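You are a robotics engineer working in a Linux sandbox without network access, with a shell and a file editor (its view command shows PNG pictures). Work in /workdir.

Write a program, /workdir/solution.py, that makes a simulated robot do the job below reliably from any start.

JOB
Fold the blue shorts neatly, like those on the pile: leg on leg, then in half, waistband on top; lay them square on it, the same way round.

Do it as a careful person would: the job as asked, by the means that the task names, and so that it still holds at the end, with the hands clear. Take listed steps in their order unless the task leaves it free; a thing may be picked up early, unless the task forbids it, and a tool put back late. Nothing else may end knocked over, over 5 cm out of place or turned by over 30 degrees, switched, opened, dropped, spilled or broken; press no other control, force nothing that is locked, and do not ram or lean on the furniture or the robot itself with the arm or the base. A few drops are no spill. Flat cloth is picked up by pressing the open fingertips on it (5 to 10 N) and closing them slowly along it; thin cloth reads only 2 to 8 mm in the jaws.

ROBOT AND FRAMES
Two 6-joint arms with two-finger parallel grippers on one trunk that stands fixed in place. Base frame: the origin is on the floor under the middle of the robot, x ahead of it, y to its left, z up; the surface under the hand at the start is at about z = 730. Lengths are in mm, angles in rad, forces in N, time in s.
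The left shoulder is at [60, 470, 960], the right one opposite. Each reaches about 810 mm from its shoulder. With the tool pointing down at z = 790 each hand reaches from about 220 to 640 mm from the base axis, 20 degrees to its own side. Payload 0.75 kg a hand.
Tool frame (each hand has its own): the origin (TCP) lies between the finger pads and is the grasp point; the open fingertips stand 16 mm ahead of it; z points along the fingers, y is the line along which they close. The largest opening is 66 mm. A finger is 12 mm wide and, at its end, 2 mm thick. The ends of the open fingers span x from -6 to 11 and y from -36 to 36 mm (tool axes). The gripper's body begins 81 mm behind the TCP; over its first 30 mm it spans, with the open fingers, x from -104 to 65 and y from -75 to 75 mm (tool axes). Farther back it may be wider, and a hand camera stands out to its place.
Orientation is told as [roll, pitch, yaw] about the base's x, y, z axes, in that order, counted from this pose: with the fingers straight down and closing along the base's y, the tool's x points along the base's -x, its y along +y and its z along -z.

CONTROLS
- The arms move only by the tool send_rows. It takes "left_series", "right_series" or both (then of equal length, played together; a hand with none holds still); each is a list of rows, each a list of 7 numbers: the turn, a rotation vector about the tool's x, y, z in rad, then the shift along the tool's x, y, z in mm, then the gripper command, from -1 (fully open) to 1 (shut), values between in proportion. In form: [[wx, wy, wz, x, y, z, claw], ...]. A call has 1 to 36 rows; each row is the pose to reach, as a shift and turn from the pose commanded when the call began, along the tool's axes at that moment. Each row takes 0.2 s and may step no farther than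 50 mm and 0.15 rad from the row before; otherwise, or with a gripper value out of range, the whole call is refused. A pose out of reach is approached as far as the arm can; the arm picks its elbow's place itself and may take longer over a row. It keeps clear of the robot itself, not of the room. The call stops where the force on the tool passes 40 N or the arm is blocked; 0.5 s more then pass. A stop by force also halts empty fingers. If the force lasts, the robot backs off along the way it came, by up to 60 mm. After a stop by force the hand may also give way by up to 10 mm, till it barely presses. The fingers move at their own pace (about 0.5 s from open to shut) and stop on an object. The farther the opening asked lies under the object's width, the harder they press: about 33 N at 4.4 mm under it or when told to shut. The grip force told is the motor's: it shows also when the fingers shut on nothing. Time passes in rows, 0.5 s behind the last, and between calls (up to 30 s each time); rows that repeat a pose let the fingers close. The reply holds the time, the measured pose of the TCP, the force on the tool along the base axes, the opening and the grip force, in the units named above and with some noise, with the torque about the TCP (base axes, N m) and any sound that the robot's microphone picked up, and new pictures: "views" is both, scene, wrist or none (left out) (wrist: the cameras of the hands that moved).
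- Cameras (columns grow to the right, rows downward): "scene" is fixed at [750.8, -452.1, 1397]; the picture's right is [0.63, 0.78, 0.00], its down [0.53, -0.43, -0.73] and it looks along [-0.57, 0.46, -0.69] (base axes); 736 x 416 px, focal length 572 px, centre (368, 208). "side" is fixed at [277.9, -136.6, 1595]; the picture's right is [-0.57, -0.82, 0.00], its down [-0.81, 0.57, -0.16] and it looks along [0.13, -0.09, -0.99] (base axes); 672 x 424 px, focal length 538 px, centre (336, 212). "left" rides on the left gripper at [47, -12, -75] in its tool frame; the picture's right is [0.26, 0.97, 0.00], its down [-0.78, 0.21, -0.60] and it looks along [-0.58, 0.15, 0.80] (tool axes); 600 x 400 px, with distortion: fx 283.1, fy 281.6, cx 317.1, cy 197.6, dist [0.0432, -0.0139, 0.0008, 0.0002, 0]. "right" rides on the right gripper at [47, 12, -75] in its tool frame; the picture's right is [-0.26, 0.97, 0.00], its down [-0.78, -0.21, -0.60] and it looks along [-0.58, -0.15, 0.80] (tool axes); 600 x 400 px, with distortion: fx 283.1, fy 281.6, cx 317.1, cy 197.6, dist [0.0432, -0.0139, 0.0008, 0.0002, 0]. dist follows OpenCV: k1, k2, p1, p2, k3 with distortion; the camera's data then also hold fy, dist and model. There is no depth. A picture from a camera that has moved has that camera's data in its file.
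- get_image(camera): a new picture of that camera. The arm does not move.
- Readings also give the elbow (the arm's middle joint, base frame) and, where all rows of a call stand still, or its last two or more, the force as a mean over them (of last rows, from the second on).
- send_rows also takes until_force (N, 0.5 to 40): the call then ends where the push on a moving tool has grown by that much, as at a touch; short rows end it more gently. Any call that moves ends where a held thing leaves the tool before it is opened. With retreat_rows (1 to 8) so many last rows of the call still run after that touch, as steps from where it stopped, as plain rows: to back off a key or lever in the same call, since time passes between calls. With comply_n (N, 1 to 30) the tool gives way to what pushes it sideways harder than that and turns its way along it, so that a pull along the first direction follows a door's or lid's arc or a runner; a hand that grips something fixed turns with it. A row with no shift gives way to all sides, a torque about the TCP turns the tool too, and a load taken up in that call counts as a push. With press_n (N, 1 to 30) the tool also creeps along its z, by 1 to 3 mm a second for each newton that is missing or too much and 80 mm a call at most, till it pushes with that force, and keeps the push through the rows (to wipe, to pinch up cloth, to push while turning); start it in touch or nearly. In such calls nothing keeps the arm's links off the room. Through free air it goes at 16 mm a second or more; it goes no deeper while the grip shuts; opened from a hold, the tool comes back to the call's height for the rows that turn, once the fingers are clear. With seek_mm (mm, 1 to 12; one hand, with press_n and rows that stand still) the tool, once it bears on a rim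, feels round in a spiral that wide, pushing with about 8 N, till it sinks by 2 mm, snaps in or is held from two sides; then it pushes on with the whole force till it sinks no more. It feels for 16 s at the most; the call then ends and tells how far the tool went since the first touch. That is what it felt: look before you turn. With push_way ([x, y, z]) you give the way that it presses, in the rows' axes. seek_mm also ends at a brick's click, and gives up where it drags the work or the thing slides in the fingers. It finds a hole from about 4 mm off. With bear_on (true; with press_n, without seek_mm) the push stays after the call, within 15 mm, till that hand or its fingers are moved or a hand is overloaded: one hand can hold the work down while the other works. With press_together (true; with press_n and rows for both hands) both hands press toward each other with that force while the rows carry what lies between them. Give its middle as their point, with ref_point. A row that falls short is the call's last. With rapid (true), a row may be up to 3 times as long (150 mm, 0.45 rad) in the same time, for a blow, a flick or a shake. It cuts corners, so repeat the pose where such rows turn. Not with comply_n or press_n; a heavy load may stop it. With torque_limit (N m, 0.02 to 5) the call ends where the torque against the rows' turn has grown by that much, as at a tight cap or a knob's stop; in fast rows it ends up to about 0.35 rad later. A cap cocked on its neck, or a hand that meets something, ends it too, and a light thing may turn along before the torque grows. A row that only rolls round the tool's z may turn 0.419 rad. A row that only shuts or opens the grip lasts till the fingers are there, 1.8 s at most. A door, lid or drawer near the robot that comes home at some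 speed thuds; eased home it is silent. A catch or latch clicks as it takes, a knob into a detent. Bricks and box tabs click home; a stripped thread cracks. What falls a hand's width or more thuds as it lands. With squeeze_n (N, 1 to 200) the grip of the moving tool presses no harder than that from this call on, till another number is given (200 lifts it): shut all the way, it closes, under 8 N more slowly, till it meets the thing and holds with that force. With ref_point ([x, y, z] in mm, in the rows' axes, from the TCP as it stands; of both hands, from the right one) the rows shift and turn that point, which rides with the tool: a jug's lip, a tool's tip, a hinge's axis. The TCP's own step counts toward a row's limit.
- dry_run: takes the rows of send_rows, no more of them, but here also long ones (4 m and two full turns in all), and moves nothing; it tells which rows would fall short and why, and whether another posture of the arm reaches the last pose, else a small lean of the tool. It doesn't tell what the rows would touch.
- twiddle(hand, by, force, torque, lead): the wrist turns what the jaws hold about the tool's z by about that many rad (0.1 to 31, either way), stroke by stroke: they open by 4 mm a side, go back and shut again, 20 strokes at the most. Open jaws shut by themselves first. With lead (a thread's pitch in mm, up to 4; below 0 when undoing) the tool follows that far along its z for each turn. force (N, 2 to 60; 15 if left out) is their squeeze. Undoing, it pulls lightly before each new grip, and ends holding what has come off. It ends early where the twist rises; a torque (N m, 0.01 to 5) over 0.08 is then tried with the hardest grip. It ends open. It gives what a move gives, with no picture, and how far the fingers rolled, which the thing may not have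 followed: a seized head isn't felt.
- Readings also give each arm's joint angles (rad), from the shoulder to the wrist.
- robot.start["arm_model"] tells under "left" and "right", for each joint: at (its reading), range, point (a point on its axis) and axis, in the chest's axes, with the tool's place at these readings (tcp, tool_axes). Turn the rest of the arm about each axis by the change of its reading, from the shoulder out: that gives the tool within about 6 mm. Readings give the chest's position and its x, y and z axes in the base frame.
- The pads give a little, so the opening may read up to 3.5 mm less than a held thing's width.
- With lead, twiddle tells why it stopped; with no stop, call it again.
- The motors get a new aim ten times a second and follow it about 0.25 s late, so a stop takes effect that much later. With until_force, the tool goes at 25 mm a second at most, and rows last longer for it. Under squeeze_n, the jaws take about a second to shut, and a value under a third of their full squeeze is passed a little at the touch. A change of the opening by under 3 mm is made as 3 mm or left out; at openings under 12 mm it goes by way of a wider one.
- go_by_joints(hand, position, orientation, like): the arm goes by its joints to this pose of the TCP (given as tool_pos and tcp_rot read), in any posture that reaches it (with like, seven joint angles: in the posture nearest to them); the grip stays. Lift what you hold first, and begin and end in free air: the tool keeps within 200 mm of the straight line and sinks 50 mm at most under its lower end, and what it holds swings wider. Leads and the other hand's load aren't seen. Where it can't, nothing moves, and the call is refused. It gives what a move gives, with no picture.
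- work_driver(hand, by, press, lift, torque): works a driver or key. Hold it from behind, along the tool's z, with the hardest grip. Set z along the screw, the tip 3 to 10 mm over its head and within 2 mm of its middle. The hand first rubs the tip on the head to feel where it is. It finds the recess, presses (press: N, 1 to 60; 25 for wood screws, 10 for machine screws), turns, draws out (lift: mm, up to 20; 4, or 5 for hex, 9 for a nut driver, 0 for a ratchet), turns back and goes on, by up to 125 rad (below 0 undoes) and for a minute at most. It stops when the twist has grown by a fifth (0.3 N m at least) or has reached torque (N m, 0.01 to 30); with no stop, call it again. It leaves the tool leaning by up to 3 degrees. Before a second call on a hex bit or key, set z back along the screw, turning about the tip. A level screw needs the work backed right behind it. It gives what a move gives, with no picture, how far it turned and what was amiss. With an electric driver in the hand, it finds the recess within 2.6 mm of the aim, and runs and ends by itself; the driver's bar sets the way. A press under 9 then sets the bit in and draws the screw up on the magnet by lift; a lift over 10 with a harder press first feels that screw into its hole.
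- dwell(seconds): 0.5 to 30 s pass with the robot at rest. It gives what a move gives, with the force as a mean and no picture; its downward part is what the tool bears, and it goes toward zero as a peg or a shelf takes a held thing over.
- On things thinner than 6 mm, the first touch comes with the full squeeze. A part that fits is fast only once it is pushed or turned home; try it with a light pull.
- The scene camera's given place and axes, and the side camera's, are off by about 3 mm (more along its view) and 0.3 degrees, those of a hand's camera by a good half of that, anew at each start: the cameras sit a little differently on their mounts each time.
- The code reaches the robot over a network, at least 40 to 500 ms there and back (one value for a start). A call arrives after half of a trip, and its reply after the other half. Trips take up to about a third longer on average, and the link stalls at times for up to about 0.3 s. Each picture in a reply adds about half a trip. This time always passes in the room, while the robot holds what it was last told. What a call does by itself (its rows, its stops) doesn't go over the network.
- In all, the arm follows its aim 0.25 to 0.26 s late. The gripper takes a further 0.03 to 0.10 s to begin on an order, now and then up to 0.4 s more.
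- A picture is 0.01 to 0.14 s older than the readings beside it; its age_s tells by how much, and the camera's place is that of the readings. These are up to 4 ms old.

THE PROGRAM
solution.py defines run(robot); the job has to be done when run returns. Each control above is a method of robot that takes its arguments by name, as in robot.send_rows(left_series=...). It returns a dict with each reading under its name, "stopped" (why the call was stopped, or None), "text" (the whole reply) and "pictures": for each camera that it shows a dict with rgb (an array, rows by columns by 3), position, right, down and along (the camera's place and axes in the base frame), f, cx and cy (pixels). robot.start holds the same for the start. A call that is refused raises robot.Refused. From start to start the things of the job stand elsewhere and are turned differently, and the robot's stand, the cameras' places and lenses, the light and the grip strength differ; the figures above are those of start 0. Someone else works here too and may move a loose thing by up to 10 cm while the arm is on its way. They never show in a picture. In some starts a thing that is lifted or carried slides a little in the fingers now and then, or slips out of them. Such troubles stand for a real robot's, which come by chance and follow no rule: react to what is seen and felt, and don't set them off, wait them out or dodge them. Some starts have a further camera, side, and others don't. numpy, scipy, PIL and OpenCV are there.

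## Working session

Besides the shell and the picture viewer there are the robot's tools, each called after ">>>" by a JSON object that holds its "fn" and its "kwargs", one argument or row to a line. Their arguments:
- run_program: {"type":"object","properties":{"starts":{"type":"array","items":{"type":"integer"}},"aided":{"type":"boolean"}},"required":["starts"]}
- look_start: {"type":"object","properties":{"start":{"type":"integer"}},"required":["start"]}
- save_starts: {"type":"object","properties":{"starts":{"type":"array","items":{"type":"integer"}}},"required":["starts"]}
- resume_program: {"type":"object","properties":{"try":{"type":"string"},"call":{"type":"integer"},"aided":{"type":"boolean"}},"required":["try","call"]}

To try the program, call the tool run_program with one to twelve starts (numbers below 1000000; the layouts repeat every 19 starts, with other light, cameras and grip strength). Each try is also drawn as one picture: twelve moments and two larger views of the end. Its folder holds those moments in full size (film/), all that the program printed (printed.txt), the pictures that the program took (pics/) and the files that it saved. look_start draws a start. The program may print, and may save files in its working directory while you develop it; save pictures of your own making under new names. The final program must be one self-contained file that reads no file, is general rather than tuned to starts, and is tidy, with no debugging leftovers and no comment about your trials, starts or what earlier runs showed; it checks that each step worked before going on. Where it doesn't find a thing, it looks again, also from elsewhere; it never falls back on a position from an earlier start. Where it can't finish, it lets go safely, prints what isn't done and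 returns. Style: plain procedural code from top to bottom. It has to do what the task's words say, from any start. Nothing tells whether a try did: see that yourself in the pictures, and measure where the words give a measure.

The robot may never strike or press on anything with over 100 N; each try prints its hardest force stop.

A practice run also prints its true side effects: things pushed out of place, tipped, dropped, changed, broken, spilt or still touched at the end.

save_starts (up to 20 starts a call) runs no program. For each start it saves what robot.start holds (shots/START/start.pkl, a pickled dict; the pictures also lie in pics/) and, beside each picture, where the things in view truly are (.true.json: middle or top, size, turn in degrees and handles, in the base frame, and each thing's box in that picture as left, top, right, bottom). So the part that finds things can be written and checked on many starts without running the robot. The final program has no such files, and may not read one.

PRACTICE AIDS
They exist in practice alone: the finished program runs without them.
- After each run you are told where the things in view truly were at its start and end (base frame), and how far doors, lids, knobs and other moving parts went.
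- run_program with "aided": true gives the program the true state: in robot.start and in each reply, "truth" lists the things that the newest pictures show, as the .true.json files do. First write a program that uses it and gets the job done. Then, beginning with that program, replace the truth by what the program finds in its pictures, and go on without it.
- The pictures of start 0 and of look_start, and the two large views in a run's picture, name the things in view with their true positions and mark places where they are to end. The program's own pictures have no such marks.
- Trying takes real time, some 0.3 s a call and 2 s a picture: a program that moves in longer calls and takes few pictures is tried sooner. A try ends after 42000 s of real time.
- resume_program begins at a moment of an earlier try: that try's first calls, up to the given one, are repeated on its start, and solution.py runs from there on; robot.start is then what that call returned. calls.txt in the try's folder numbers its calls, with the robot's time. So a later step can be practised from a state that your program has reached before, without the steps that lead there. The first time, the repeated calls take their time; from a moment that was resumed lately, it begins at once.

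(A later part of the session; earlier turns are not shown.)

View /workdir/pics/all_scene.png

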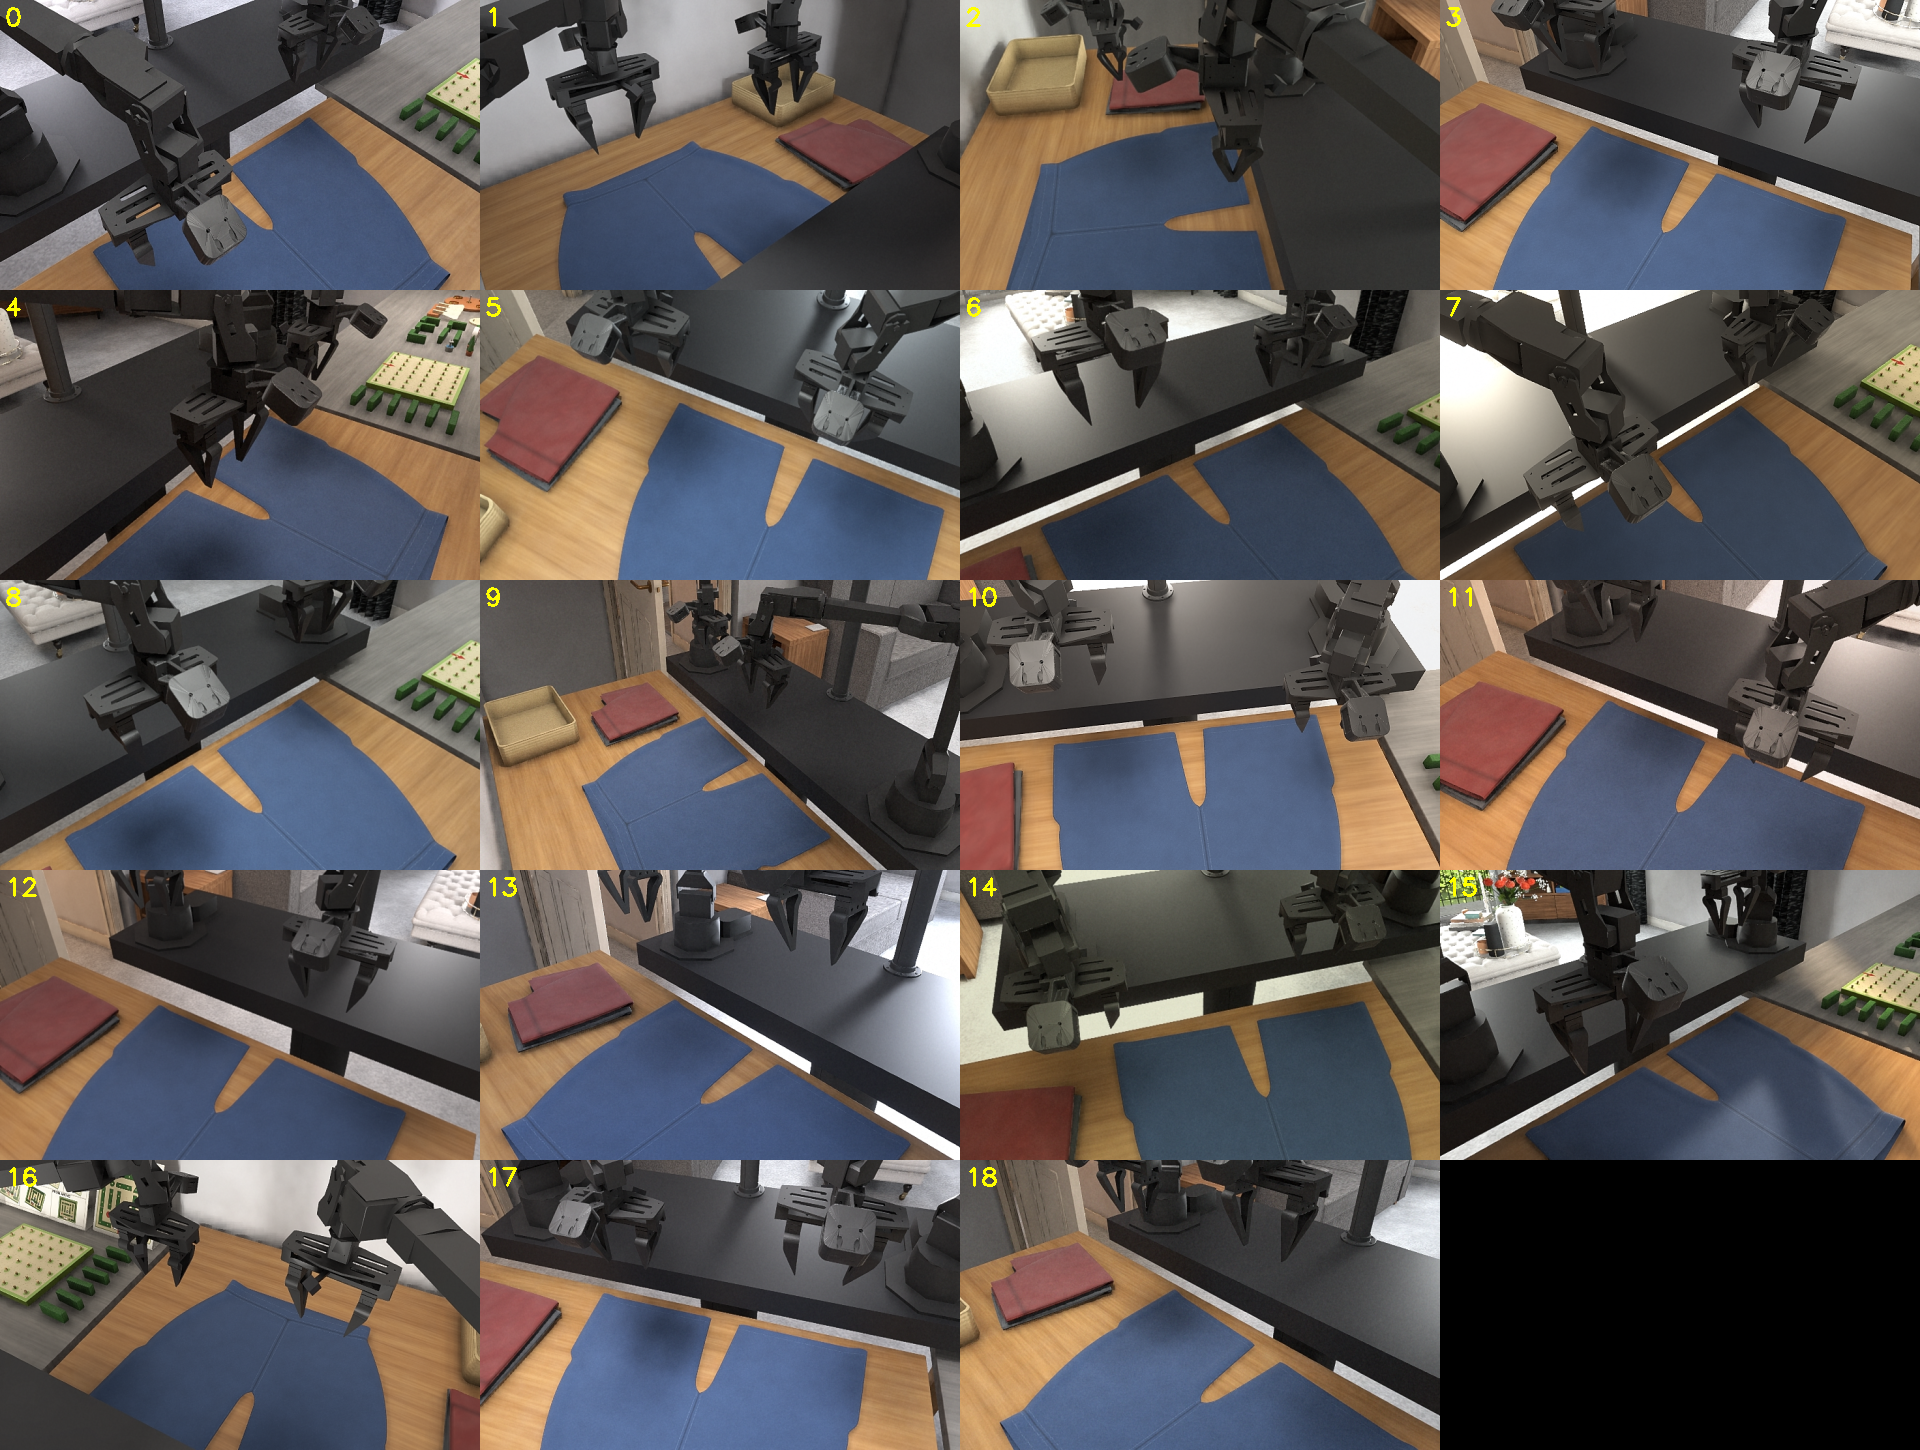

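View /workdir/pics/all_side.png

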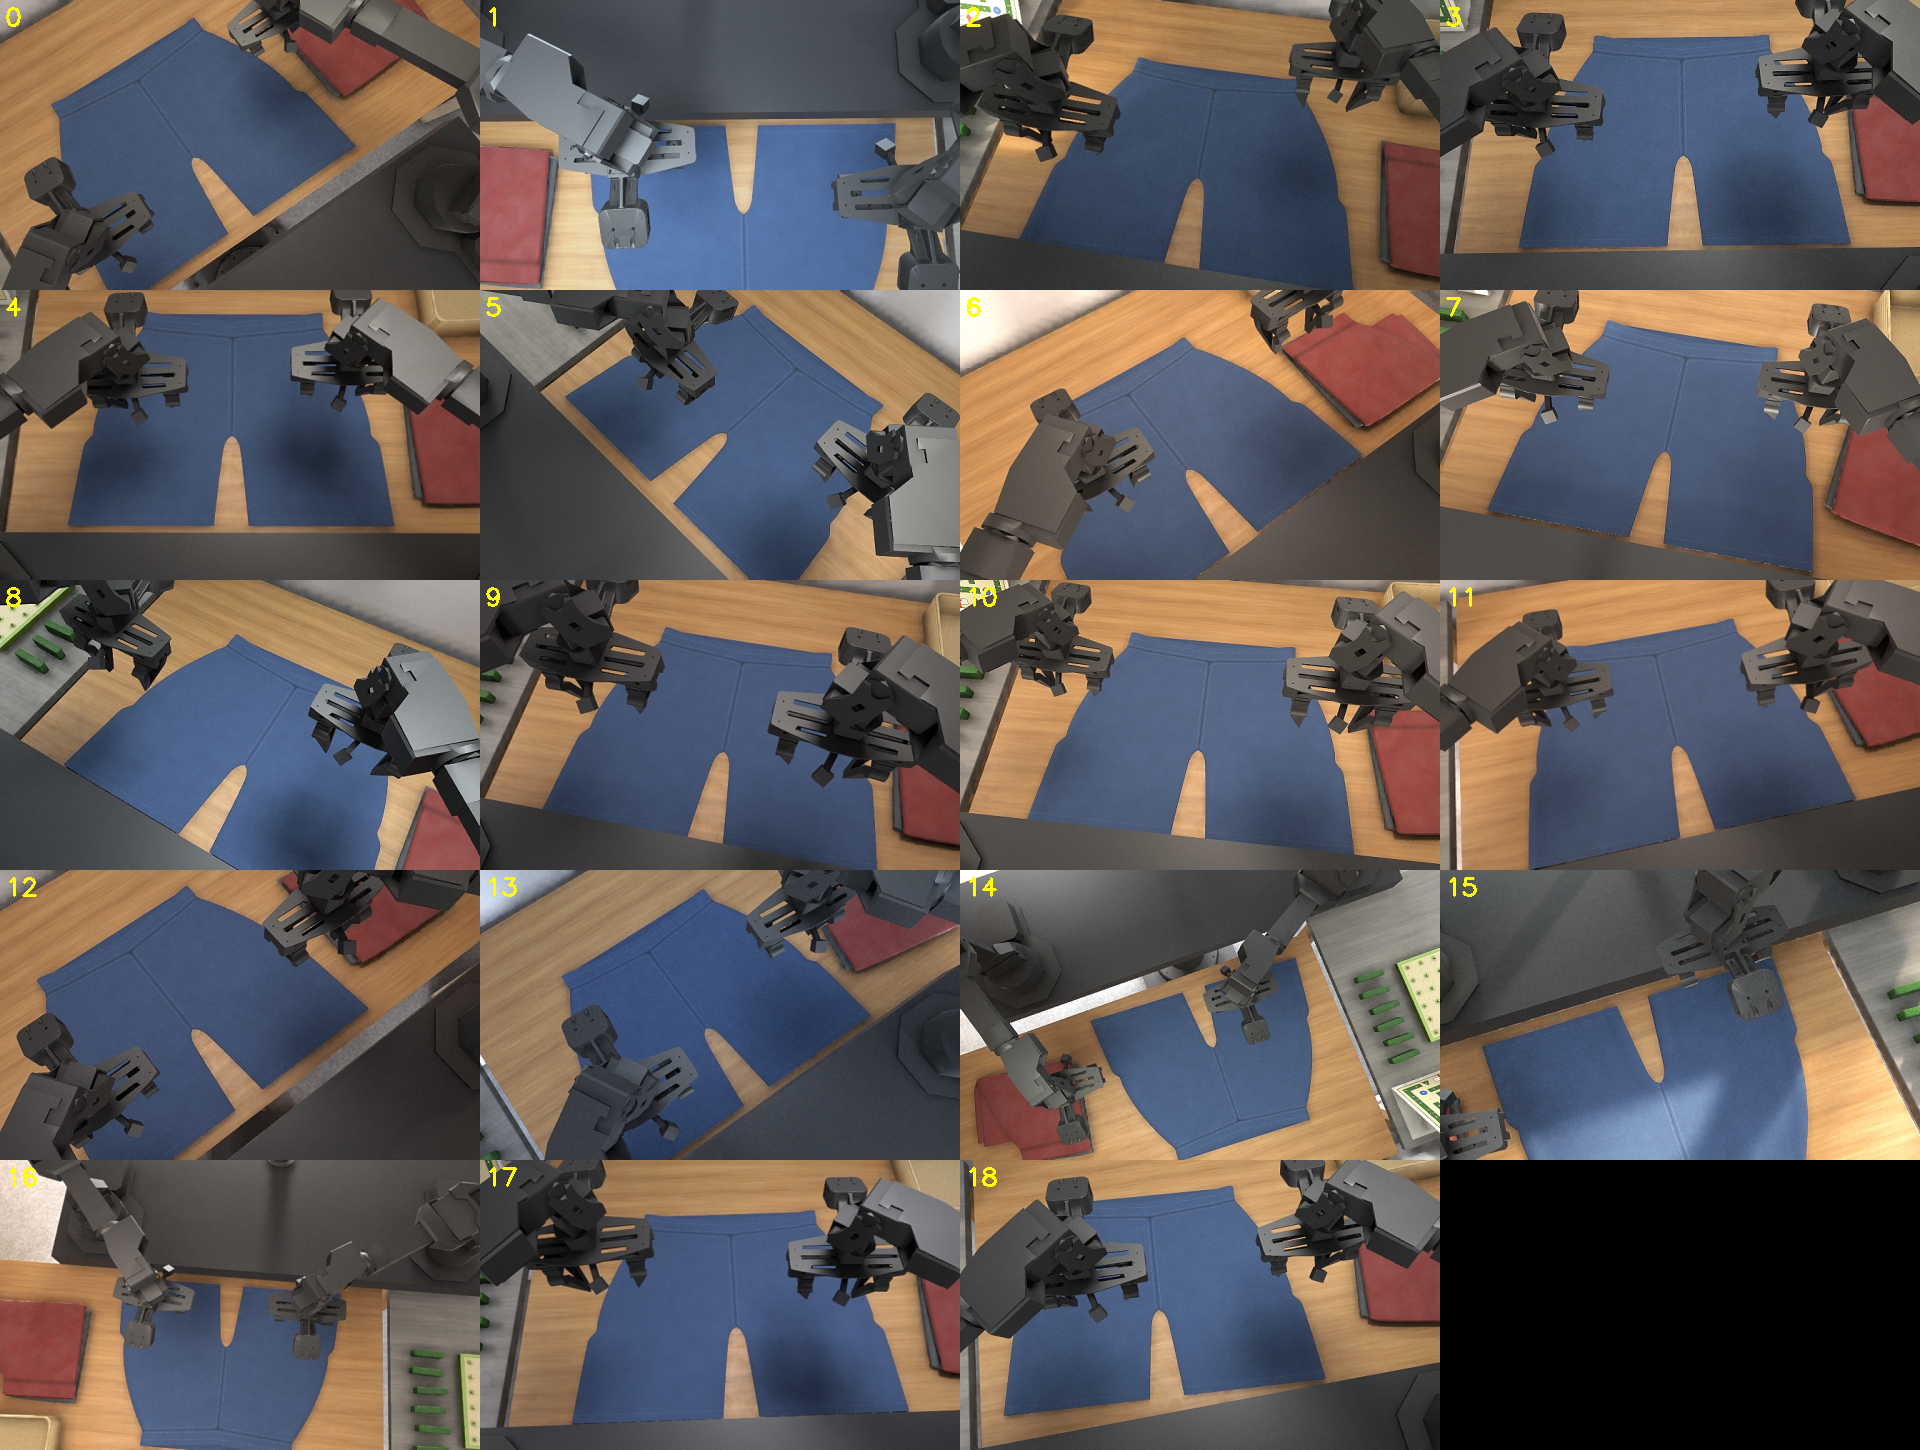

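>>> {"fn": "look_start", "kwargs": {
  "start": 13
}}

```text
t: 0.0
left_tool_pos: [289.4, 19.8, 1045.9]
left_tcp_rot: [0.014, 0.005, 0.0]
left_force: [0.2, -1.3, 0.3]
left_torque: [0.03, 0.06, -0.01]
left_grip_width: 65.9
left_gripper_force: 0.0
left_joint angles: [1.1, 0.592, 0.0, 0.745, 0.0, 1.82, 1.098]
left_elbow: [158.1, 277.0, 1176.1]
right_tool_pos: [379.9, -276.1, 1044.5]
right_tcp_rot: [-0.007, 0.009, 0.002]
right_force: [-0.7, 0.2, -0.8]
right_torque: [0.03, 0.03, 0.0]
right_grip_width: 65.9
right_gripper_force: 0.0
right_joint angles: [0.545, 0.058, 0.0, 1.553, 0.0, 1.545, 0.543]
right_elbow: [126.0, -429.9, 1256.1]
chest position: [-0.0, 0.0, 960.0]
chest axes: [[1.0, 0.0004, 0.0], [-0.0004, 1.0, 0.0], [0.0, 0.0, 1.0]]
pictures: runs/002_start13/pics/000_scene.png, runs/002_start13/pics/000_right.png, runs/002_start13/pics/000_left.png, runs/002_start13/pics/000_side.png
```

```bash
cd /workdir; mkdir -p dev; cat > dev/ortho.py <<'E'
import numpy as np, cv2
def project(p, P):
    d = P - np.asarray(p['position'])
    z = d@np.asarray(p['along']); x = d@np.asarray(p['right'])/z; y = d@np.asarray(p['down'])/z
    if 'dist' in p:
        k1,k2,p1,p2,k3 = p['dist']; r2=x*x+y*y
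        s=1+k1*r2+k2*r2**2+k3*r2**3
        bad = r2>2.5
        x,y = x*s+2*p1*x*y+p2*(r2+2*x*x), y*s+p1*(r2+2*y*y)+2*p2*x*y
        z=np.where(bad,-1,z)
    u=p['cx']+p['f']*x; v=p['cy']+p.get('fy',p['f'])*y
    return np.where(z>0,u,-1e4),np.where(z>0,v,-1e4)
def ortho(p, z, xr=(100,850), yr=(-900,500), s=1.0, rgb=None):
    xs=np.arange(xr[1],xr[0],-s); ys=np.arange(yr[1],yr[0],-s)
    X,Y=np.meshgrid(xs,ys,indexing='ij')
    u,v=project(p,np.stack([X,Y,np.full_like(X,z)],-1))
    return cv2.remap(p['rgb'] if rgb is None else rgb,u.astype('f4'),v.astype('f4'),cv2.INTER_CUBIC)
def grid(im,xr,yr,s,step=50):
    im=im.copy()
    for x in range(int(np.ceil(xr[0]/step)*step),int(xr[1])+1,step):
        r=int(round((xr[1]-x)/s)); im[r:r+1,::4]=(255,255,0); cv2.putText(im,str(x),(2,r-2),0,0.4,(255,255,0),1)
    for y in range(int(np.ceil(yr[0]/step)*step),int(yr[1])+1,step):
        c=int(round((yr[1]-y)/s)); im[::4,c:c+1]=(255,255,0); cv2.putText(im,str(y),(c+2,12),0,0.4,(255,255,0),1)
    return im
E
python3 -c "
import sys; sys.path.insert(0,'dev')
from ortho import *
import pickle
ims=[]
for i,c,cx,cy in ((5,'scene',383,-555),(13,'scene',400,-630),(18,'scene',396,-591),(9,'scene',400,-480),(16,'side',400,-650),(6,'side',362,-573)):
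    s=pickle.load(open(f'shots/{i}/start.pkl','rb'))
    xr=(cx-220,cx+220);yr=(cy-220,cy+220)
    ims.append(grid(ortho(s['pictures'][c],760,xr,yr,0.7),xr,yr,0.7))
cv2.imwrite('pics/pile.png',np.vstack([np.hstack(ims[:3]),np.hstack(ims[3:])])[...,::-1])
s=pickle.load(open(f'shots/0/start.pkl','rb'))
xr=(150,800);yr=(-800,300)
cv2.imwrite('pics/o0.png',grid(ortho(s['pictures']['side'],734,xr,yr,0.7),xr,yr,0.7)[...,::-1])
"
```

```text
(no output)
```

View /workdir/pics/pile.png

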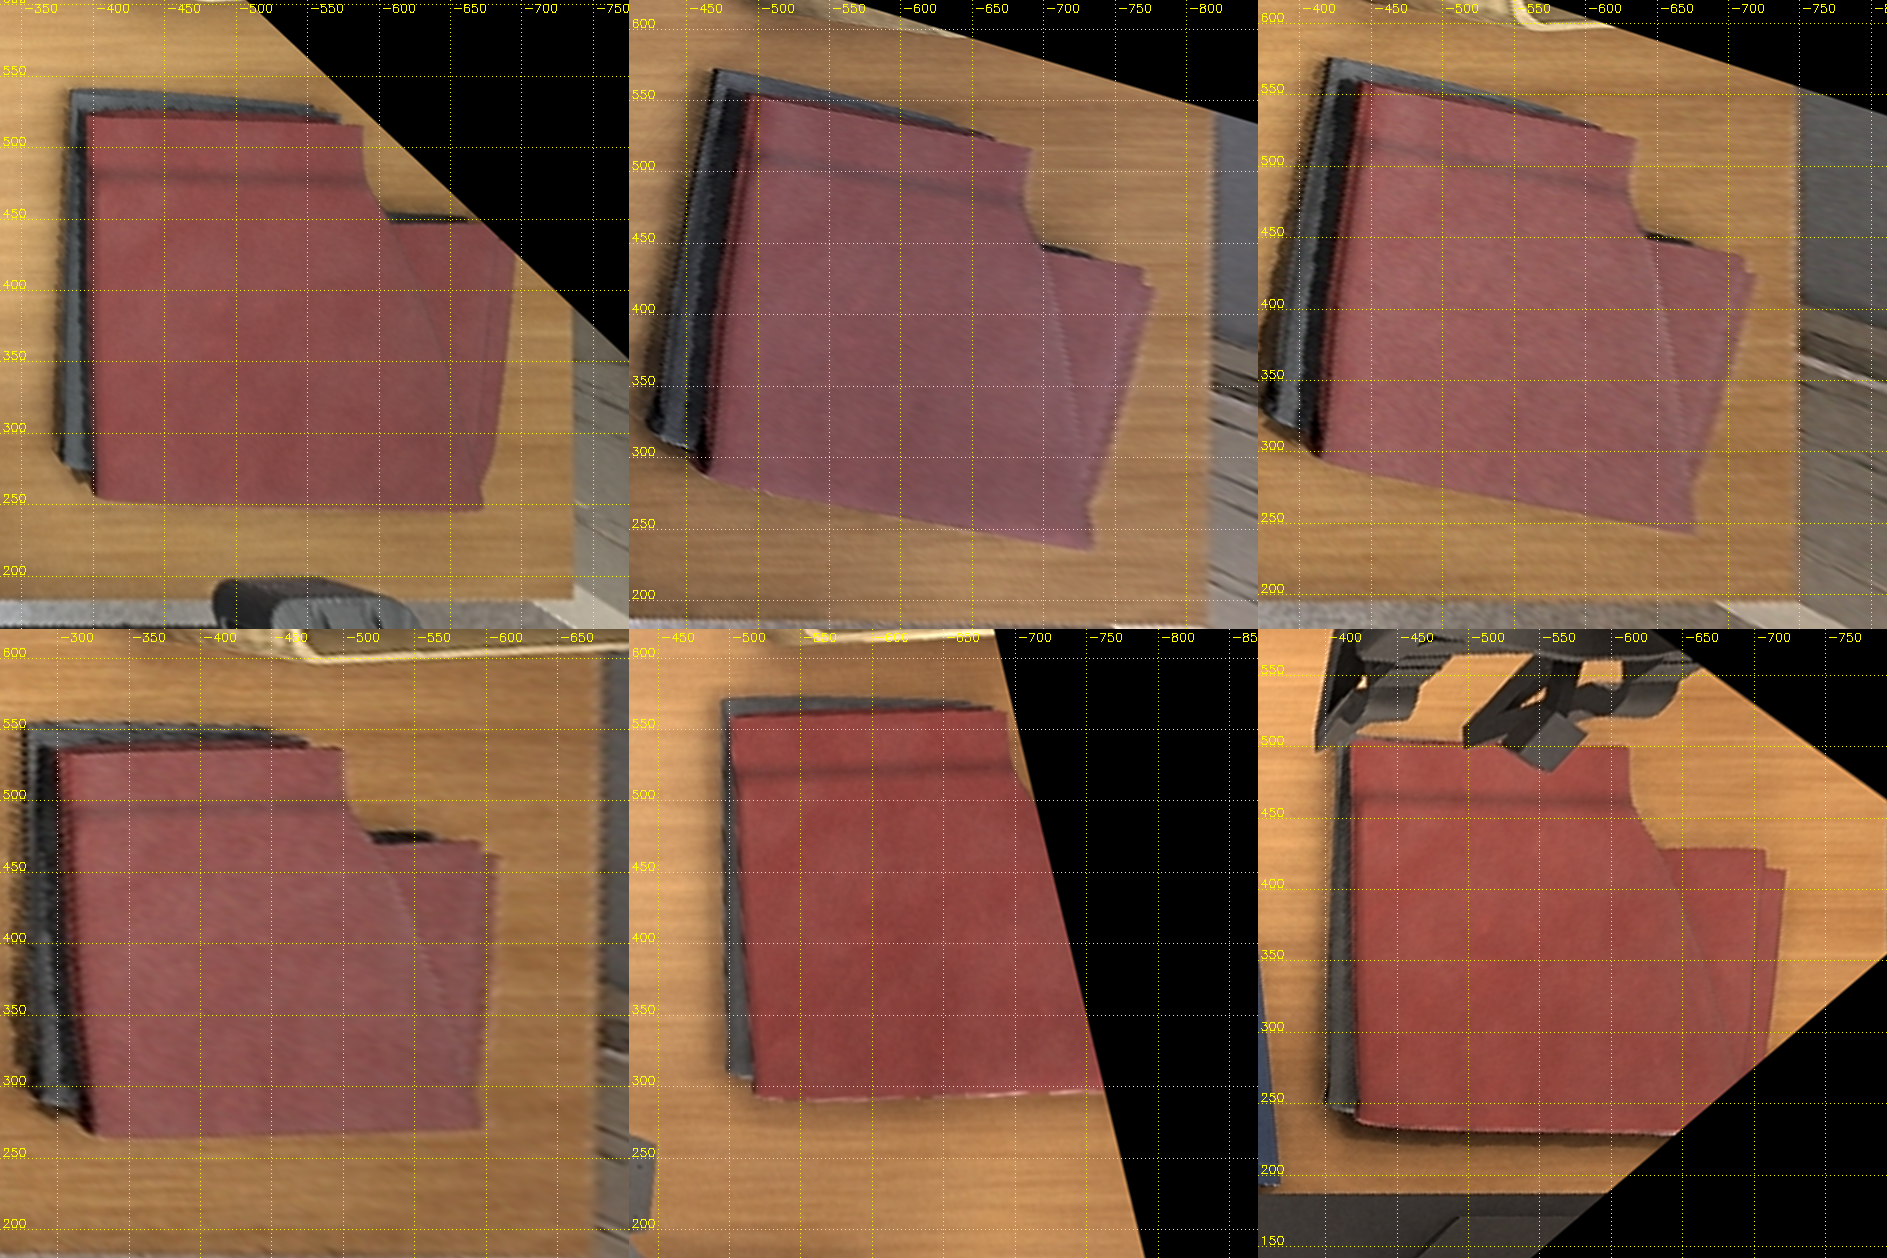

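View /workdir/pics/o0.png

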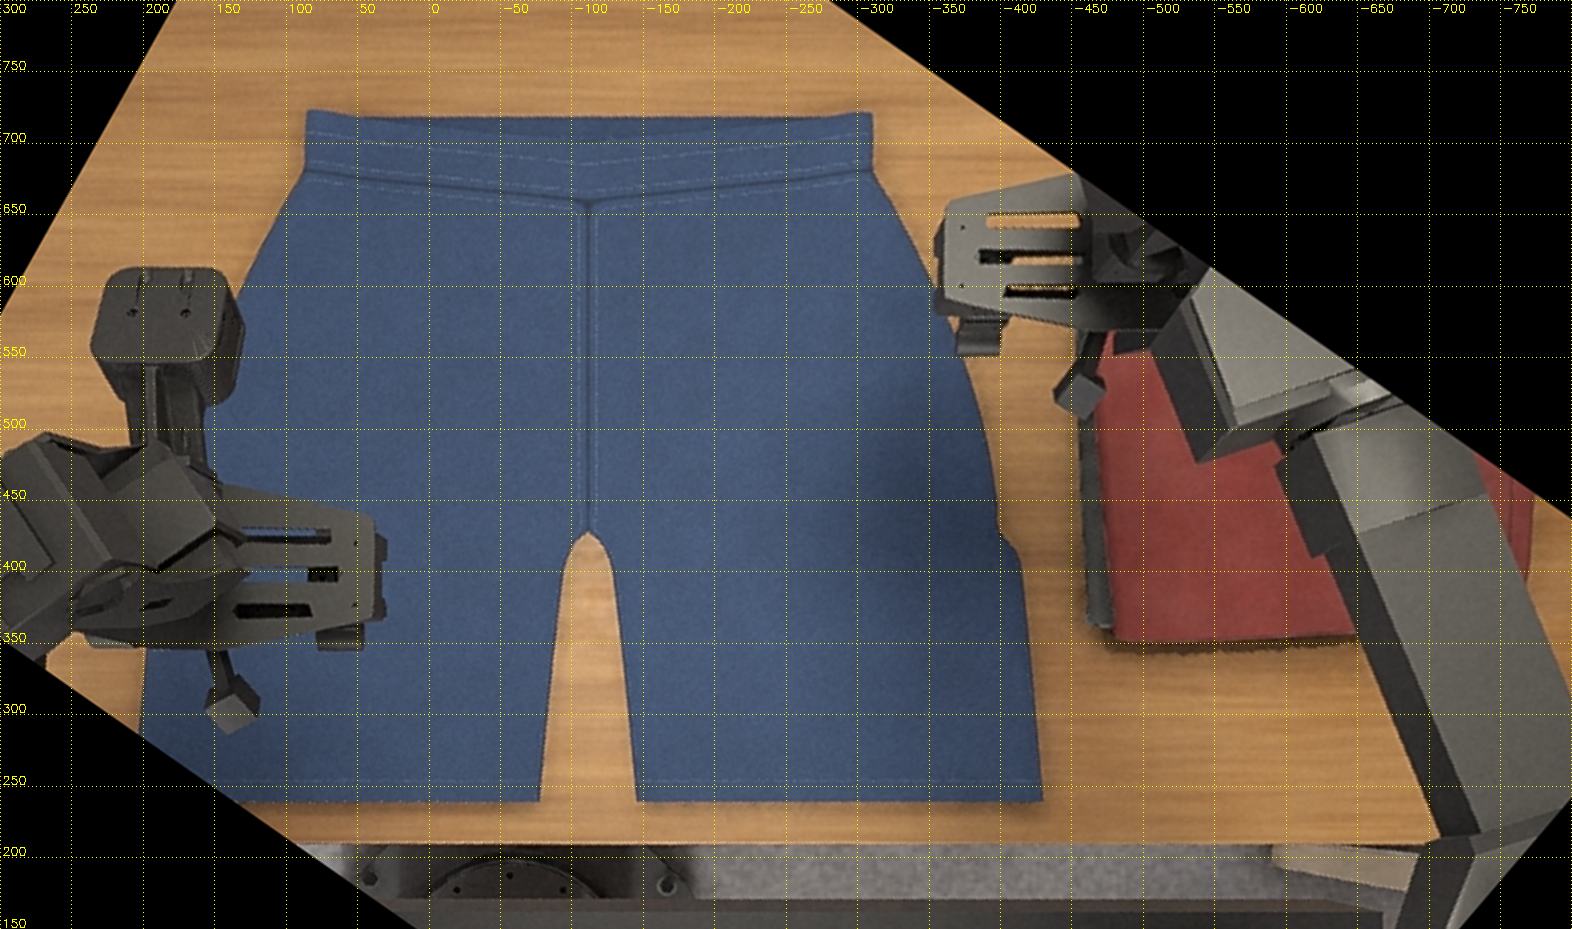

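```bash
cd /workdir; which gcc g++ cc clang tcc; python3 -m pip list 2>/dev/null | head -40
cat > dev/lib0.py <<'E'
import time, pickle
import numpy as np
import cv2
from scipy.spatial.transform import Rotation as Rot

R0 = np.diag([-1.0, 1.0, -1.0])
SH = {"left": np.array([60.0, 470.0, 960.0]), "right": np.array([60.0, -470.0, 960.0])}
S = {"cmd": {}, "grip": {"left": -1.0, "right": -1.0}, "last": None, "n": 0, "t0": time.time()}

def rpy_to_R(rpy): return Rot.from_euler("xyz", rpy).as_matrix() @ R0
def R_to_rpy(R): return Rot.from_matrix(R @ R0).as_euler("xyz")
def read(h, r=None):
    r = r or S["last"]
    return np.array(r[h + "_tool_pos"], float), rpy_to_R(r[h + "_tcp_rot"])
def down(yaw=0.0, tilt=0.0, toward=0.0):
    """fingers down, turned by yaw, then tips leaning by tilt toward the compass direction"""
    ax = np.array([np.sin(toward), -np.cos(toward), 0.0])
    return Rot.from_rotvec(ax * tilt).as_matrix() @ Rot.from_euler("z", yaw).as_matrix() @ R0
def radial(h, p): return np.arctan2(p[1] - SH[h][1], p[0] - SH[h][0])

def log(tag, r):
    S["last"] = r; S["n"] += 1
    s = f"[{S['n']}] {tag} t={r['t']:.1f} real={time.time()-S['t0']:.0f} stop={r.get('stopped')}"
    for h in ("left", "right"):
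        p, R = read(h); c = S["cmd"][h]
        s += f"\n    {h[0]} p={p.round(1)} d={(p-c[0]).round(1)} dr={np.degrees(Rot.from_matrix(R@c[1].T).as_rotvec()).round(1)} F={r[h+'_force']} w={r[h+'_grip_width']} gf={r[h+'_gripper_force']}"
    print(s)
    for t in (r.get("truth") or []):
        t = t if isinstance(t, dict) else {}
        if t.get("name") == "blue shorts":
            print("    T", {k: v for k, v in t.items() if k not in ("name", "box", "corners")}); break
    if r.get("pictures"):
        with open(f"r{S['n']:03d}_{tag}.pkl", "wb") as f: pickle.dump(r, f)

def init(robot):
    np.set_printoptions(suppress=True)
    S["last"] = robot.start
    for h in ("left", "right"):
        S["cmd"][h] = read(h)
        S["grip"][h] = -1.0 if robot.start[h + "_grip_width"] > 60 else 1.0

def play(robot, paths, tag="", views=None, **kw):
    """paths: hand -> list of (p, R, grip)"""
    n = max(len(v) for v in paths.values())
    paths = {h: list(v) + [v[-1]] * (n - len(v)) for h, v in paths.items()}
    for i in range(0, n, 36):
        a = dict(kw)
        for h, v in paths.items():
            p0, Q0 = S["cmd"][h]
            a[h + "_series"] = [[*map(float, Rot.from_matrix(Q0.T @ R).as_rotvec()), *map(float, Q0.T @ (p - p0)), float(g)] for p, R, g in v[i:i + 36]]
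        if views and i + 36 >= n: a["views"] = views
        r = robot.send_rows(**a)
        for h, v in paths.items():
            p, R, g = v[i:i + 36][-1]
            S["cmd"][h] = (np.array(p, float), R); S["grip"][h] = g
        log(tag, r)
        if r["stopped"] or kw: print("    TEXT", " | ".join(l for l in r["text"].split("\n") if not l.startswith(("left_", "right_", "chest", "t:"))) [:600])
        if r["stopped"]:
            for h in paths: S["cmd"][h] = read(h)
            break
    return r

def seg(a, b, n):
    rv = Rot.from_matrix(b[1] @ a[1].T).as_rotvec()
    return [(a[0] + (b[0] - a[0]) * s, Rot.from_rotvec(rv * s).as_matrix() @ a[1], a[2] + (b[2] - a[2]) * s) for s in np.arange(1, n + 1) / n]
def nrows(a, b, step):
    return int(max(1, np.ceil(np.linalg.norm(b[0] - a[0]) / step), np.ceil(Rot.from_matrix(b[1] @ a[1].T).magnitude() / 0.14)))
def cur(h): return (*S["cmd"][h], S["grip"][h])
def goto(robot, tag="", step=45, views=None, hold=0, kw={}, **tg):
    """tg: hand=[(p, R, g), ...] with None for unchanged"""
    paths = {h: [] for h in tg}; at = {h: cur(h) for h in tg}
    for k in range(max(len(v) for v in tg.values())):
        nxt = {}
        for h, v in tg.items():
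            w = v[min(k, len(v) - 1)]
            nxt[h] = tuple(at[h][j] if j >= len(w) or w[j] is None else (np.array(w[j], float) if j < 2 else w[j]) for j in range(3))
        n = max(nrows(at[h], nxt[h], step) for h in tg)
        for h in tg: paths[h] += seg(at[h], nxt[h], n); at[h] = nxt[h]
    for h in tg: paths[h] += [paths[h][-1]] * hold
    return play(robot, paths, tag, views, **kw)
E
cat > dev/e1.py <<'E'
def run(robot):
    init(robot)
    goto(robot, "look", views="both", left=[([330, 380, 1130], down(-0.7, -0.25, -0.7))], right=[([330, -380, 1130], down(0.7, -0.25, 0.7))])
    h = "left"; p = np.array([330, 305, 775.0])
    goto(robot, "above", views="both", left=[([330, 305, 900.0], down(0)), (p, down(0))])
    goto(robot, "touch", step=3, left=[([330, 305, 750.0],)], hold=2)
    play(robot, {h: [cur(h)] * 5}, "press", views="both", press_n=7)
    S["cmd"][h] = (read(h)[0], S["cmd"][h][1])
    a = cur(h)
    play(robot, {h: seg(a, (a[0], a[1], 1.0), 10) + [(a[0], a[1], 1.0)] * 2}, "close", views="both", press_n=7)
    goto(robot, "lift", step=20, views="both", left=[([330, 295, 830.0],)])
    goto(robot, "lift2", step=25, views="both", left=[([330, 200, 950.0],)])
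    goto(robot, "lift3", step=25, views="both", left=[([330, 150, 1100.0],)])
E
cat dev/lib0.py dev/e1.py > solution.py
```

```text
which: no gcc in (/usr/local/sbin:/usr/local/bin:/usr/sbin:/usr/bin:/sbin:/bin)
which: no g++ in (/usr/local/sbin:/usr/local/bin:/usr/sbin:/usr/bin:/sbin:/bin)
which: no cc in (/usr/local/sbin:/usr/local/bin:/usr/sbin:/usr/bin:/sbin:/bin)
which: no clang in (/usr/local/sbin:/usr/local/bin:/usr/sbin:/usr/bin:/sbin:/bin)
which: no tcc in (/usr/local/sbin:/usr/local/bin:/usr/sbin:/usr/bin:/sbin:/bin)
```

>>> {"fn": "run_program", "kwargs": {
  "starts": [4],
  "aided": true
}}

```text
start 4: the program ran to its end; ended at 33 s after 8 calls; force stops 0; side effects: wash shorts is still touched; picture: runs/003_start4/film.png
truly, at the start (base frame, mm): blue shorts middle [428.0, 40.0, 733.0], its own corners (two of the hem, then the upper outer ends) [[190.0, 357.0, 736.0], [190.0, -277.0, 736.0], [670.0, -158.0, 737.0], [669.0, 235.0, 740.0]], the middle of its top edge [670.0, 40.0, 732.0], 100% lying open; folded red shorts middle [373.0, -480.0, 754.0], turned -88.0 degrees; folded grey shorts middle [366.0, -481.0, 738.0], turned -90.0 degrees
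truly, at the end (base frame, mm): blue shorts middle [367.0, 38.0, 826.0], its own corners (two of the hem, then the upper outer ends) [[293.0, 207.0, 984.0], [197.0, -278.0, 733.0], [609.0, -32.0, 735.0], [422.0, 290.0, 801.0]], the middle of its top edge [507.0, 138.0, 732.0], 59% lying open; folded red shorts middle [373.0, -480.0, 754.0], turned -88.0 degrees; folded grey shorts middle [366.0, -481.0, 738.0], turned -90.0 degrees
0], [669.0, 235.0, 740.0]], 'lies_open': 1.0, 'neck': [670.0, 40.0, 732.0]}
[4] press t=10.7 real=90 stop=None
    l p=[334.3 301.6 749.5] d=[ 4.3 -3.4 -0.5] dr=[-0.7 -1.  -0. ] F=[-3.3, 3.0, 19.5] w=66.1 gf=0.1
    r p=[ 330.5 -380.1 1127.2] d=[ 0.5 -0.1 -2.8] dr=[ 0.6  0.7 -0.2] F=[1.8, 0.8, -1.3] w=66.1 gf=0.0
    T {'centre': [428.0, 40.0, 732.0], 'top_z': 747.0, 'own_corners': [[191.0, 358.0, 735.0], [190.0, -278.0, 735.0], [670.0, -159.0, 736.0], [669.0, 235.0, 740.0]], 'lies_open': 1.0, 'neck': [670.0, 40.0, 732.0]}
    TEXT left joints allow a turn about the tool's z of: [3.491, -2.443]
[5] close t=25.5 real=318 stop=None
    l p=[334.4 300.1 748.5] d=[ 0.1 -1.5 -1. ] dr=[-0.7 -1.1 -0.1] F=[-0.8, 0.4, 10.8] w=4.6 gf=11.1
    r p=[ 330.3 -380.6 1129.1] d=[ 0.3 -0.6 -0.9] dr=[ 0.8  0.5 -0.2] F=[2.0, 1.3, -0.5] w=66.1 gf=0.0
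    T {'centre': [427.0, 42.0, 733.0], 'top_z': 750.0, 'own_corners': [[208.0, 359.0, 735.0], [191.0, -278.0, 734.0], [668.0, -154.0, 735.0], [663.0, 240.0, 740.0]], 'lies_open': 1.0, 'neck': [667.0, 44.0, 732.0]}
    TEXT left joints allow a turn about the tool's z of: [3.491, -2.443]
[6] lift t=27.7 real=349 stop=None
    l p=[321.8 299.8 815.9] d=[ -8.2   4.8 -14.1] dr=[ 0.4  0.7 -0. ] F=[-1.4, 0.9, -4.9] w=4.6 gf=10.1
    r p=[ 330.3 -380.6 1129.3] d=[ 0.3 -0.6 -0.7] dr=[ 0.7  0.3 -0.2] F=[2.1, 0.6, 0.4] w=66.1 gf=0.0
    T {'centre': [418.0, 52.0, 738.0], 'top_z': 815.0, 'own_corners': [[239.0, 365.0, 732.0], [194.0, -278.0, 734.0], [666.0, -135.0, 736.0], [644.0, 259.0, 741.0]], 'lies_open': 0.97, 'neck': [656.0, 63.0, 732.0]}
[7] lift2 t=30.4 real=386 stop=None
    l p=[324.7 207.1 934.7] d=[ -5.3   7.1 -15.3] dr=[ 0.8  0.5 -0. ] F=[-0.5, 1.8, -4.8] w=4.6 gf=10.8
    r p=[ 330.2 -380.7 1129.5] d=[ 0.2 -0.7 -0.5] dr=[ 0.7  0.3 -0.2] F=[1.8, 1.1, 0.3] w=66.1 gf=0.0
    T {'centre': [412.0, 37.0, 761.0], 'top_z': 935.0, 'own_corners': [[319.0, 258.0, 829.0], [195.0, -278.0, 733.0], [665.0, -124.0, 736.0], [594.0, 262.0, 742.0]], 'lies_open': 0.81, 'neck': [640.0, 73.0, 732.0]}
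[8] lift3 t=33.0 real=420 stop=None
    l p=[ 324.   156.2 1092.4] d=[-6.   6.2 -7.6] dr=[-0.  -0.3 -0.1] F=[-4.4, 7.0, -7.2] w=4.6 gf=11.0
    r p=[ 330.  -380.5 1129.9] d=[ 0.  -0.5 -0.1] dr=[ 0.7  0.3 -0.2] F=[1.7, 0.6, 0.4] w=66.1 gf=0.1
    T {'centre': [367.0, 38.0, 826.0], 'top_z': 1092.0, 'own_corners': [[298.0, 210.0, 985.0], [197.0, -278.0, 733.0], [609.0, -32.0, 735.0], [420.0, 289.0, 799.0]], 'lies_open': 0.59, 'neck': [507.0, 138.0, 732.0]}
```

```bash
cd /workdir; ls -R runs/003_start4 | head -80; cat runs/003_start4/calls.txt | cut -c1-200; head -c 2500 runs/003_start4/printed.txt
```

```text
runs/003_start4:
calls.txt
film
film.png
pics
printed.txt
r001_look.pkl
r002_above.pkl
r004_press.pkl
r005_close.pkl
r006_lift.pkl
r007_lift2.pkl
r008_lift3.pkl
solution.py

runs/003_start4/film:
00_0s.png
01_2s.png
02_2s.png
03_5s.png
04_11s.png
05_25s.png
06_25s.png
07_28s.png
08_30s.png
09_33s.png
10_33s.png
11_33s.png

runs/003_start4/pics:
000_left.json
000_left.png
000_right.json
000_right.png
000_scene.json
000_scene.png
000_side.json
000_side.png
001_left.json
001_left.png
001_right.json
001_right.png
001_scene.json
001_scene.png
002_left.json
002_left.png
002_scene.json
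002_scene.png
004_left.json
004_left.png
004_scene.json
004_scene.png
005_left.json
005_left.png
005_scene.json
005_scene.png
006_left.json
006_left.png
006_scene.json
006_scene.png
007_left.json
007_left.png
007_scene.json
007_scene.png
008_left.json
008_left.png
008_scene.json
008_scene.png
1 2.1 s send_rows
2 5.3 s send_rows
3 8.8 s send_rows
4 10.7 s send_rows
5 25.5 s send_rows
6 27.7 s send_rows
7 30.4 s send_rows
8 33.0 s send_rows
[1] look t=2.1 real=9 stop=None
    l p=[ 331.5  377.8 1122.9] d=[ 1.5 -2.2 -7.1] dr=[-0.2  1.1  0.1] F=[-1.3, 0.9, -5.3] w=66.1 gf=0.1
    r p=[ 330.9 -378.5 1124.5] d=[ 0.9  1.5 -5.5] dr=[ 0.5  1.  -0.1] F=[-0.2, -0.1, -4.6] w=66.1 gf=0.0
    T {'centre': [428.0, 40.0, 733.0], 'top_z': 748.0, 'own_corners': [[190.0, 357.0, 736.0], [190.0, -277.0, 736.0], [670.0, -158.0, 737.0], [669.0, 235.0, 740.0]], 'lies_open': 1.0, 'neck': [670.0, 40.0, 732.0]}
[2] above t=5.3 real=20 stop=None
    l p=[334.8 301.7 783.2] d=[ 4.8 -3.3  8.2] dr=[-0.7 -0.9 -0. ] F=[1.8, -0.5, 2.4] w=66.1 gf=0.0
    r p=[ 330.7 -379.6 1125.9] d=[ 0.7  0.4 -4.1] dr=[ 0.6  1.  -0.1] F=[1.5, 0.6, -3.3] w=66.1 gf=0.1
    T {'centre': [428.0, 40.0, 733.0], 'top_z': 748.0, 'own_corners': [[190.0, 357.0, 736.0], [190.0, -277.0, 736.0], [670.0, -158.0, 737.0], [669.0, 235.0, 740.0]], 'lies_open': 1.0, 'neck': [670.0, 40.0, 732.0]}
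[3] touch t=8.8 real=44 stop=None
    l p=[334.2 301.7 755.7] d=[ 4.2 -3.3  5.7] dr=[-0.6 -0.8 -0.1] F=[0.9, -0.5, 2.8] w=66.1 gf=0.1
    r p=[ 330.5 -380.  1126.8] d=[ 0.5  0.  -3.2] dr=[ 0.6  0.7 -0.1] F=[2.8, 0.8, -2.3] w=66.1 gf=0.0
    T {'centre': [428.0, 40.0, 732.0], 'top_z': 748.0, 'own_corners': [[190.0, 357.0, 736.0], [190.0, -277.0, 735.0], [670.0, -159.0, 736.0], [669.0, 235.0, 740.0]], 'lies_open': 1.0, 'neck': [670.0, 40.0, 732.0]}
[4] press t=10.7 real=90 stop=None
    l p=[334.3 301.6 749.5] d=[ 4.3 -3.4 -0.5] dr=[-0.7 -1.  -0. ] F=[-3.3, 3.0, 19.5] w=66.1 gf=0.1
    r p=[ 330.5 -380.1 1127.2] d=[ 0.5 -0.1 -2.8] dr=[ 0.6  0.7 -0.2] F=[1.8, 0.8, -1.3] w=66.1 gf=0.0
    T {'centre': [428.0, 40.0, 732.0], 'top_z': 747.0, 'own_corners': [[191.0, 358.0, 735.0], [190.0, -278.0, 735.0], [670.0, -159.0, 736.0], [669.0, 235.0, 740.0]], 'lies_open': 1.0, 'neck': [670.0, 40.0, 732.0]}
    TEXT left joints allow a turn about the tool's z of: [3.491, -2.443]
[5] close t=25.5 real=318 stop=None
    l p=[334.4 300.1 748.5] d=[ 0.1 -1.5 -1. ] dr=[-0.7 -1.1 -0.1] F=[-0.8, 0.4, 10.8] w=4.6 gf=11.1
    r p=[ 330.3 -380.6 1129.1] d=[ 0.3 -0.6 -0.9] dr=[ 0.8  0.5 -0.2] F=[2.0, 1.3, -0.5] w=66.1 gf=0.0
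    T {'centre': [427.0, 42.0, 733.0], 'top_z': 750.0, 'own_corners': [[208.0, 359.0, 735.0], [191.0, -278.0, 734.0], [668.0, -154.0, 735.0], [663.0, 240.0, 740.0]], 'lies_open': 1.0, 'neck': [667.0, 44.0, 732.0]}
    TEXT left joints allow a turn about the tool's z of: [3.491, -2.443]
[6] lift t=27.7 real=349 stop=None
    l p=[321.8 299.8 815.9] d=[ -8.2   4.8 -14.1] dr=[ 
```

View /workdir/runs/003_start4/film.png

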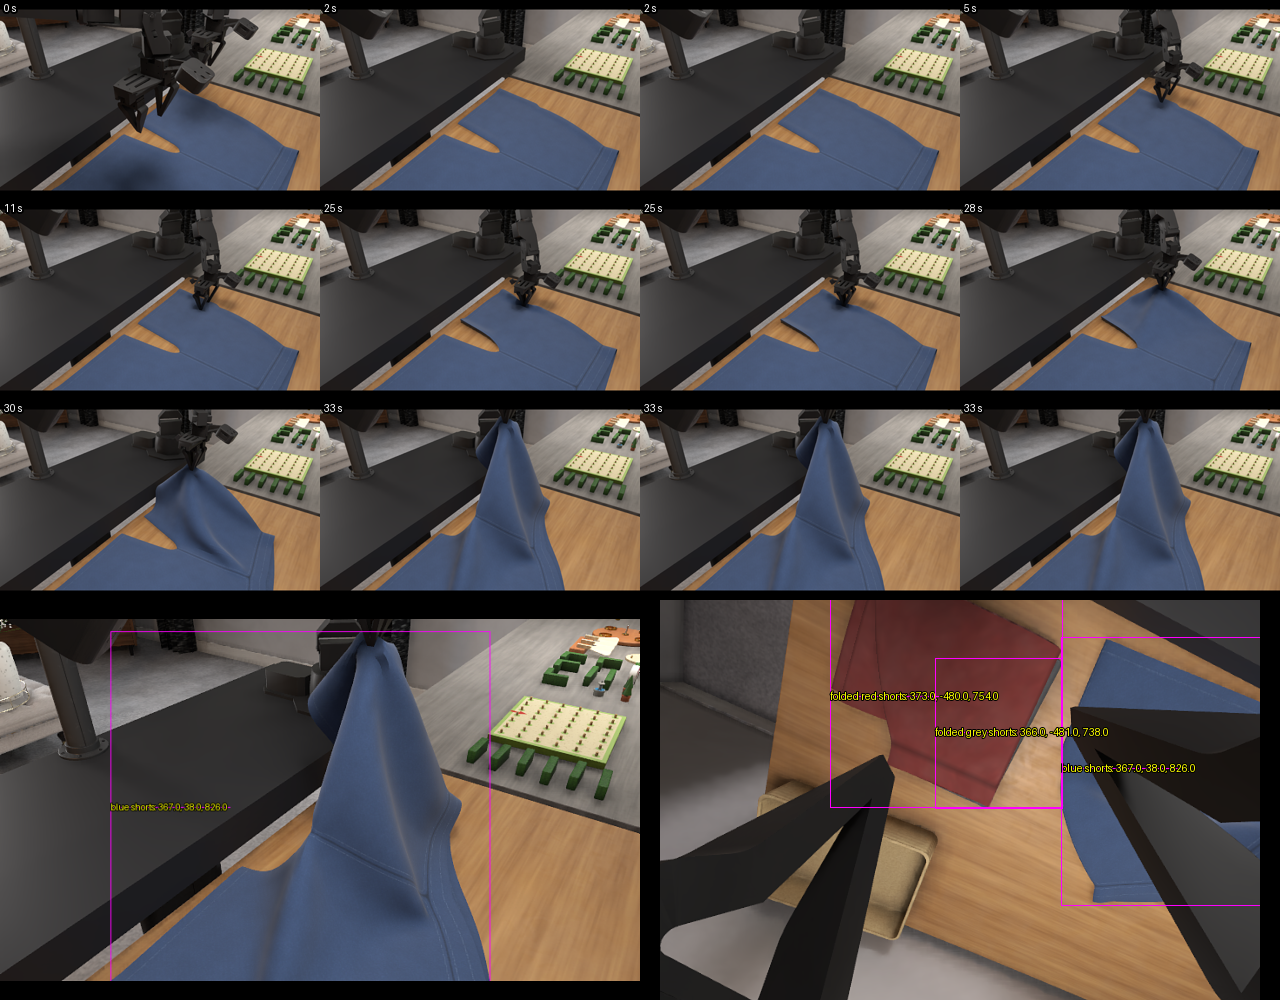

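```bash
cd /workdir; cat > dev/sheet.py <<'E'
import sys, cv2, numpy as np, os
out=sys.argv[1]; cols=int(sys.argv[2]); W=int(sys.argv[3]); ims=[]
for f in sys.argv[4:]:
    im=cv2.imread(f)
    H=int(W*0.64); s=min(W/im.shape[1],H/im.shape[0])
    im=cv2.resize(im,None,fx=s,fy=s,interpolation=cv2.INTER_AREA if s<1 else cv2.INTER_CUBIC)
    c=np.zeros((H,W,3),'u1'); c[:im.shape[0],:im.shape[1]]=im[:H,:W]
    cv2.putText(c,os.path.basename(f)[:-4],(5,18),0,0.6,(0,255,255),2); ims.append(c)
while len(ims)%cols: ims.append(np.zeros_like(ims[0]))
cv2.imwrite(out,np.vstack([np.hstack(ims[k:k+cols]) for k in range(0,len(ims),cols)]))
E
P=runs/003_start4/pics; python3 dev/sheet.py pics/s.png 3 600 $P/001_left.png $P/001_right.png $P/002_left.png $P/004_left.png $P/005_left.png $P/006_left.png $P/005_scene.png $P/006_scene.png $P/007_scene.png
```

```text
(no output)
```

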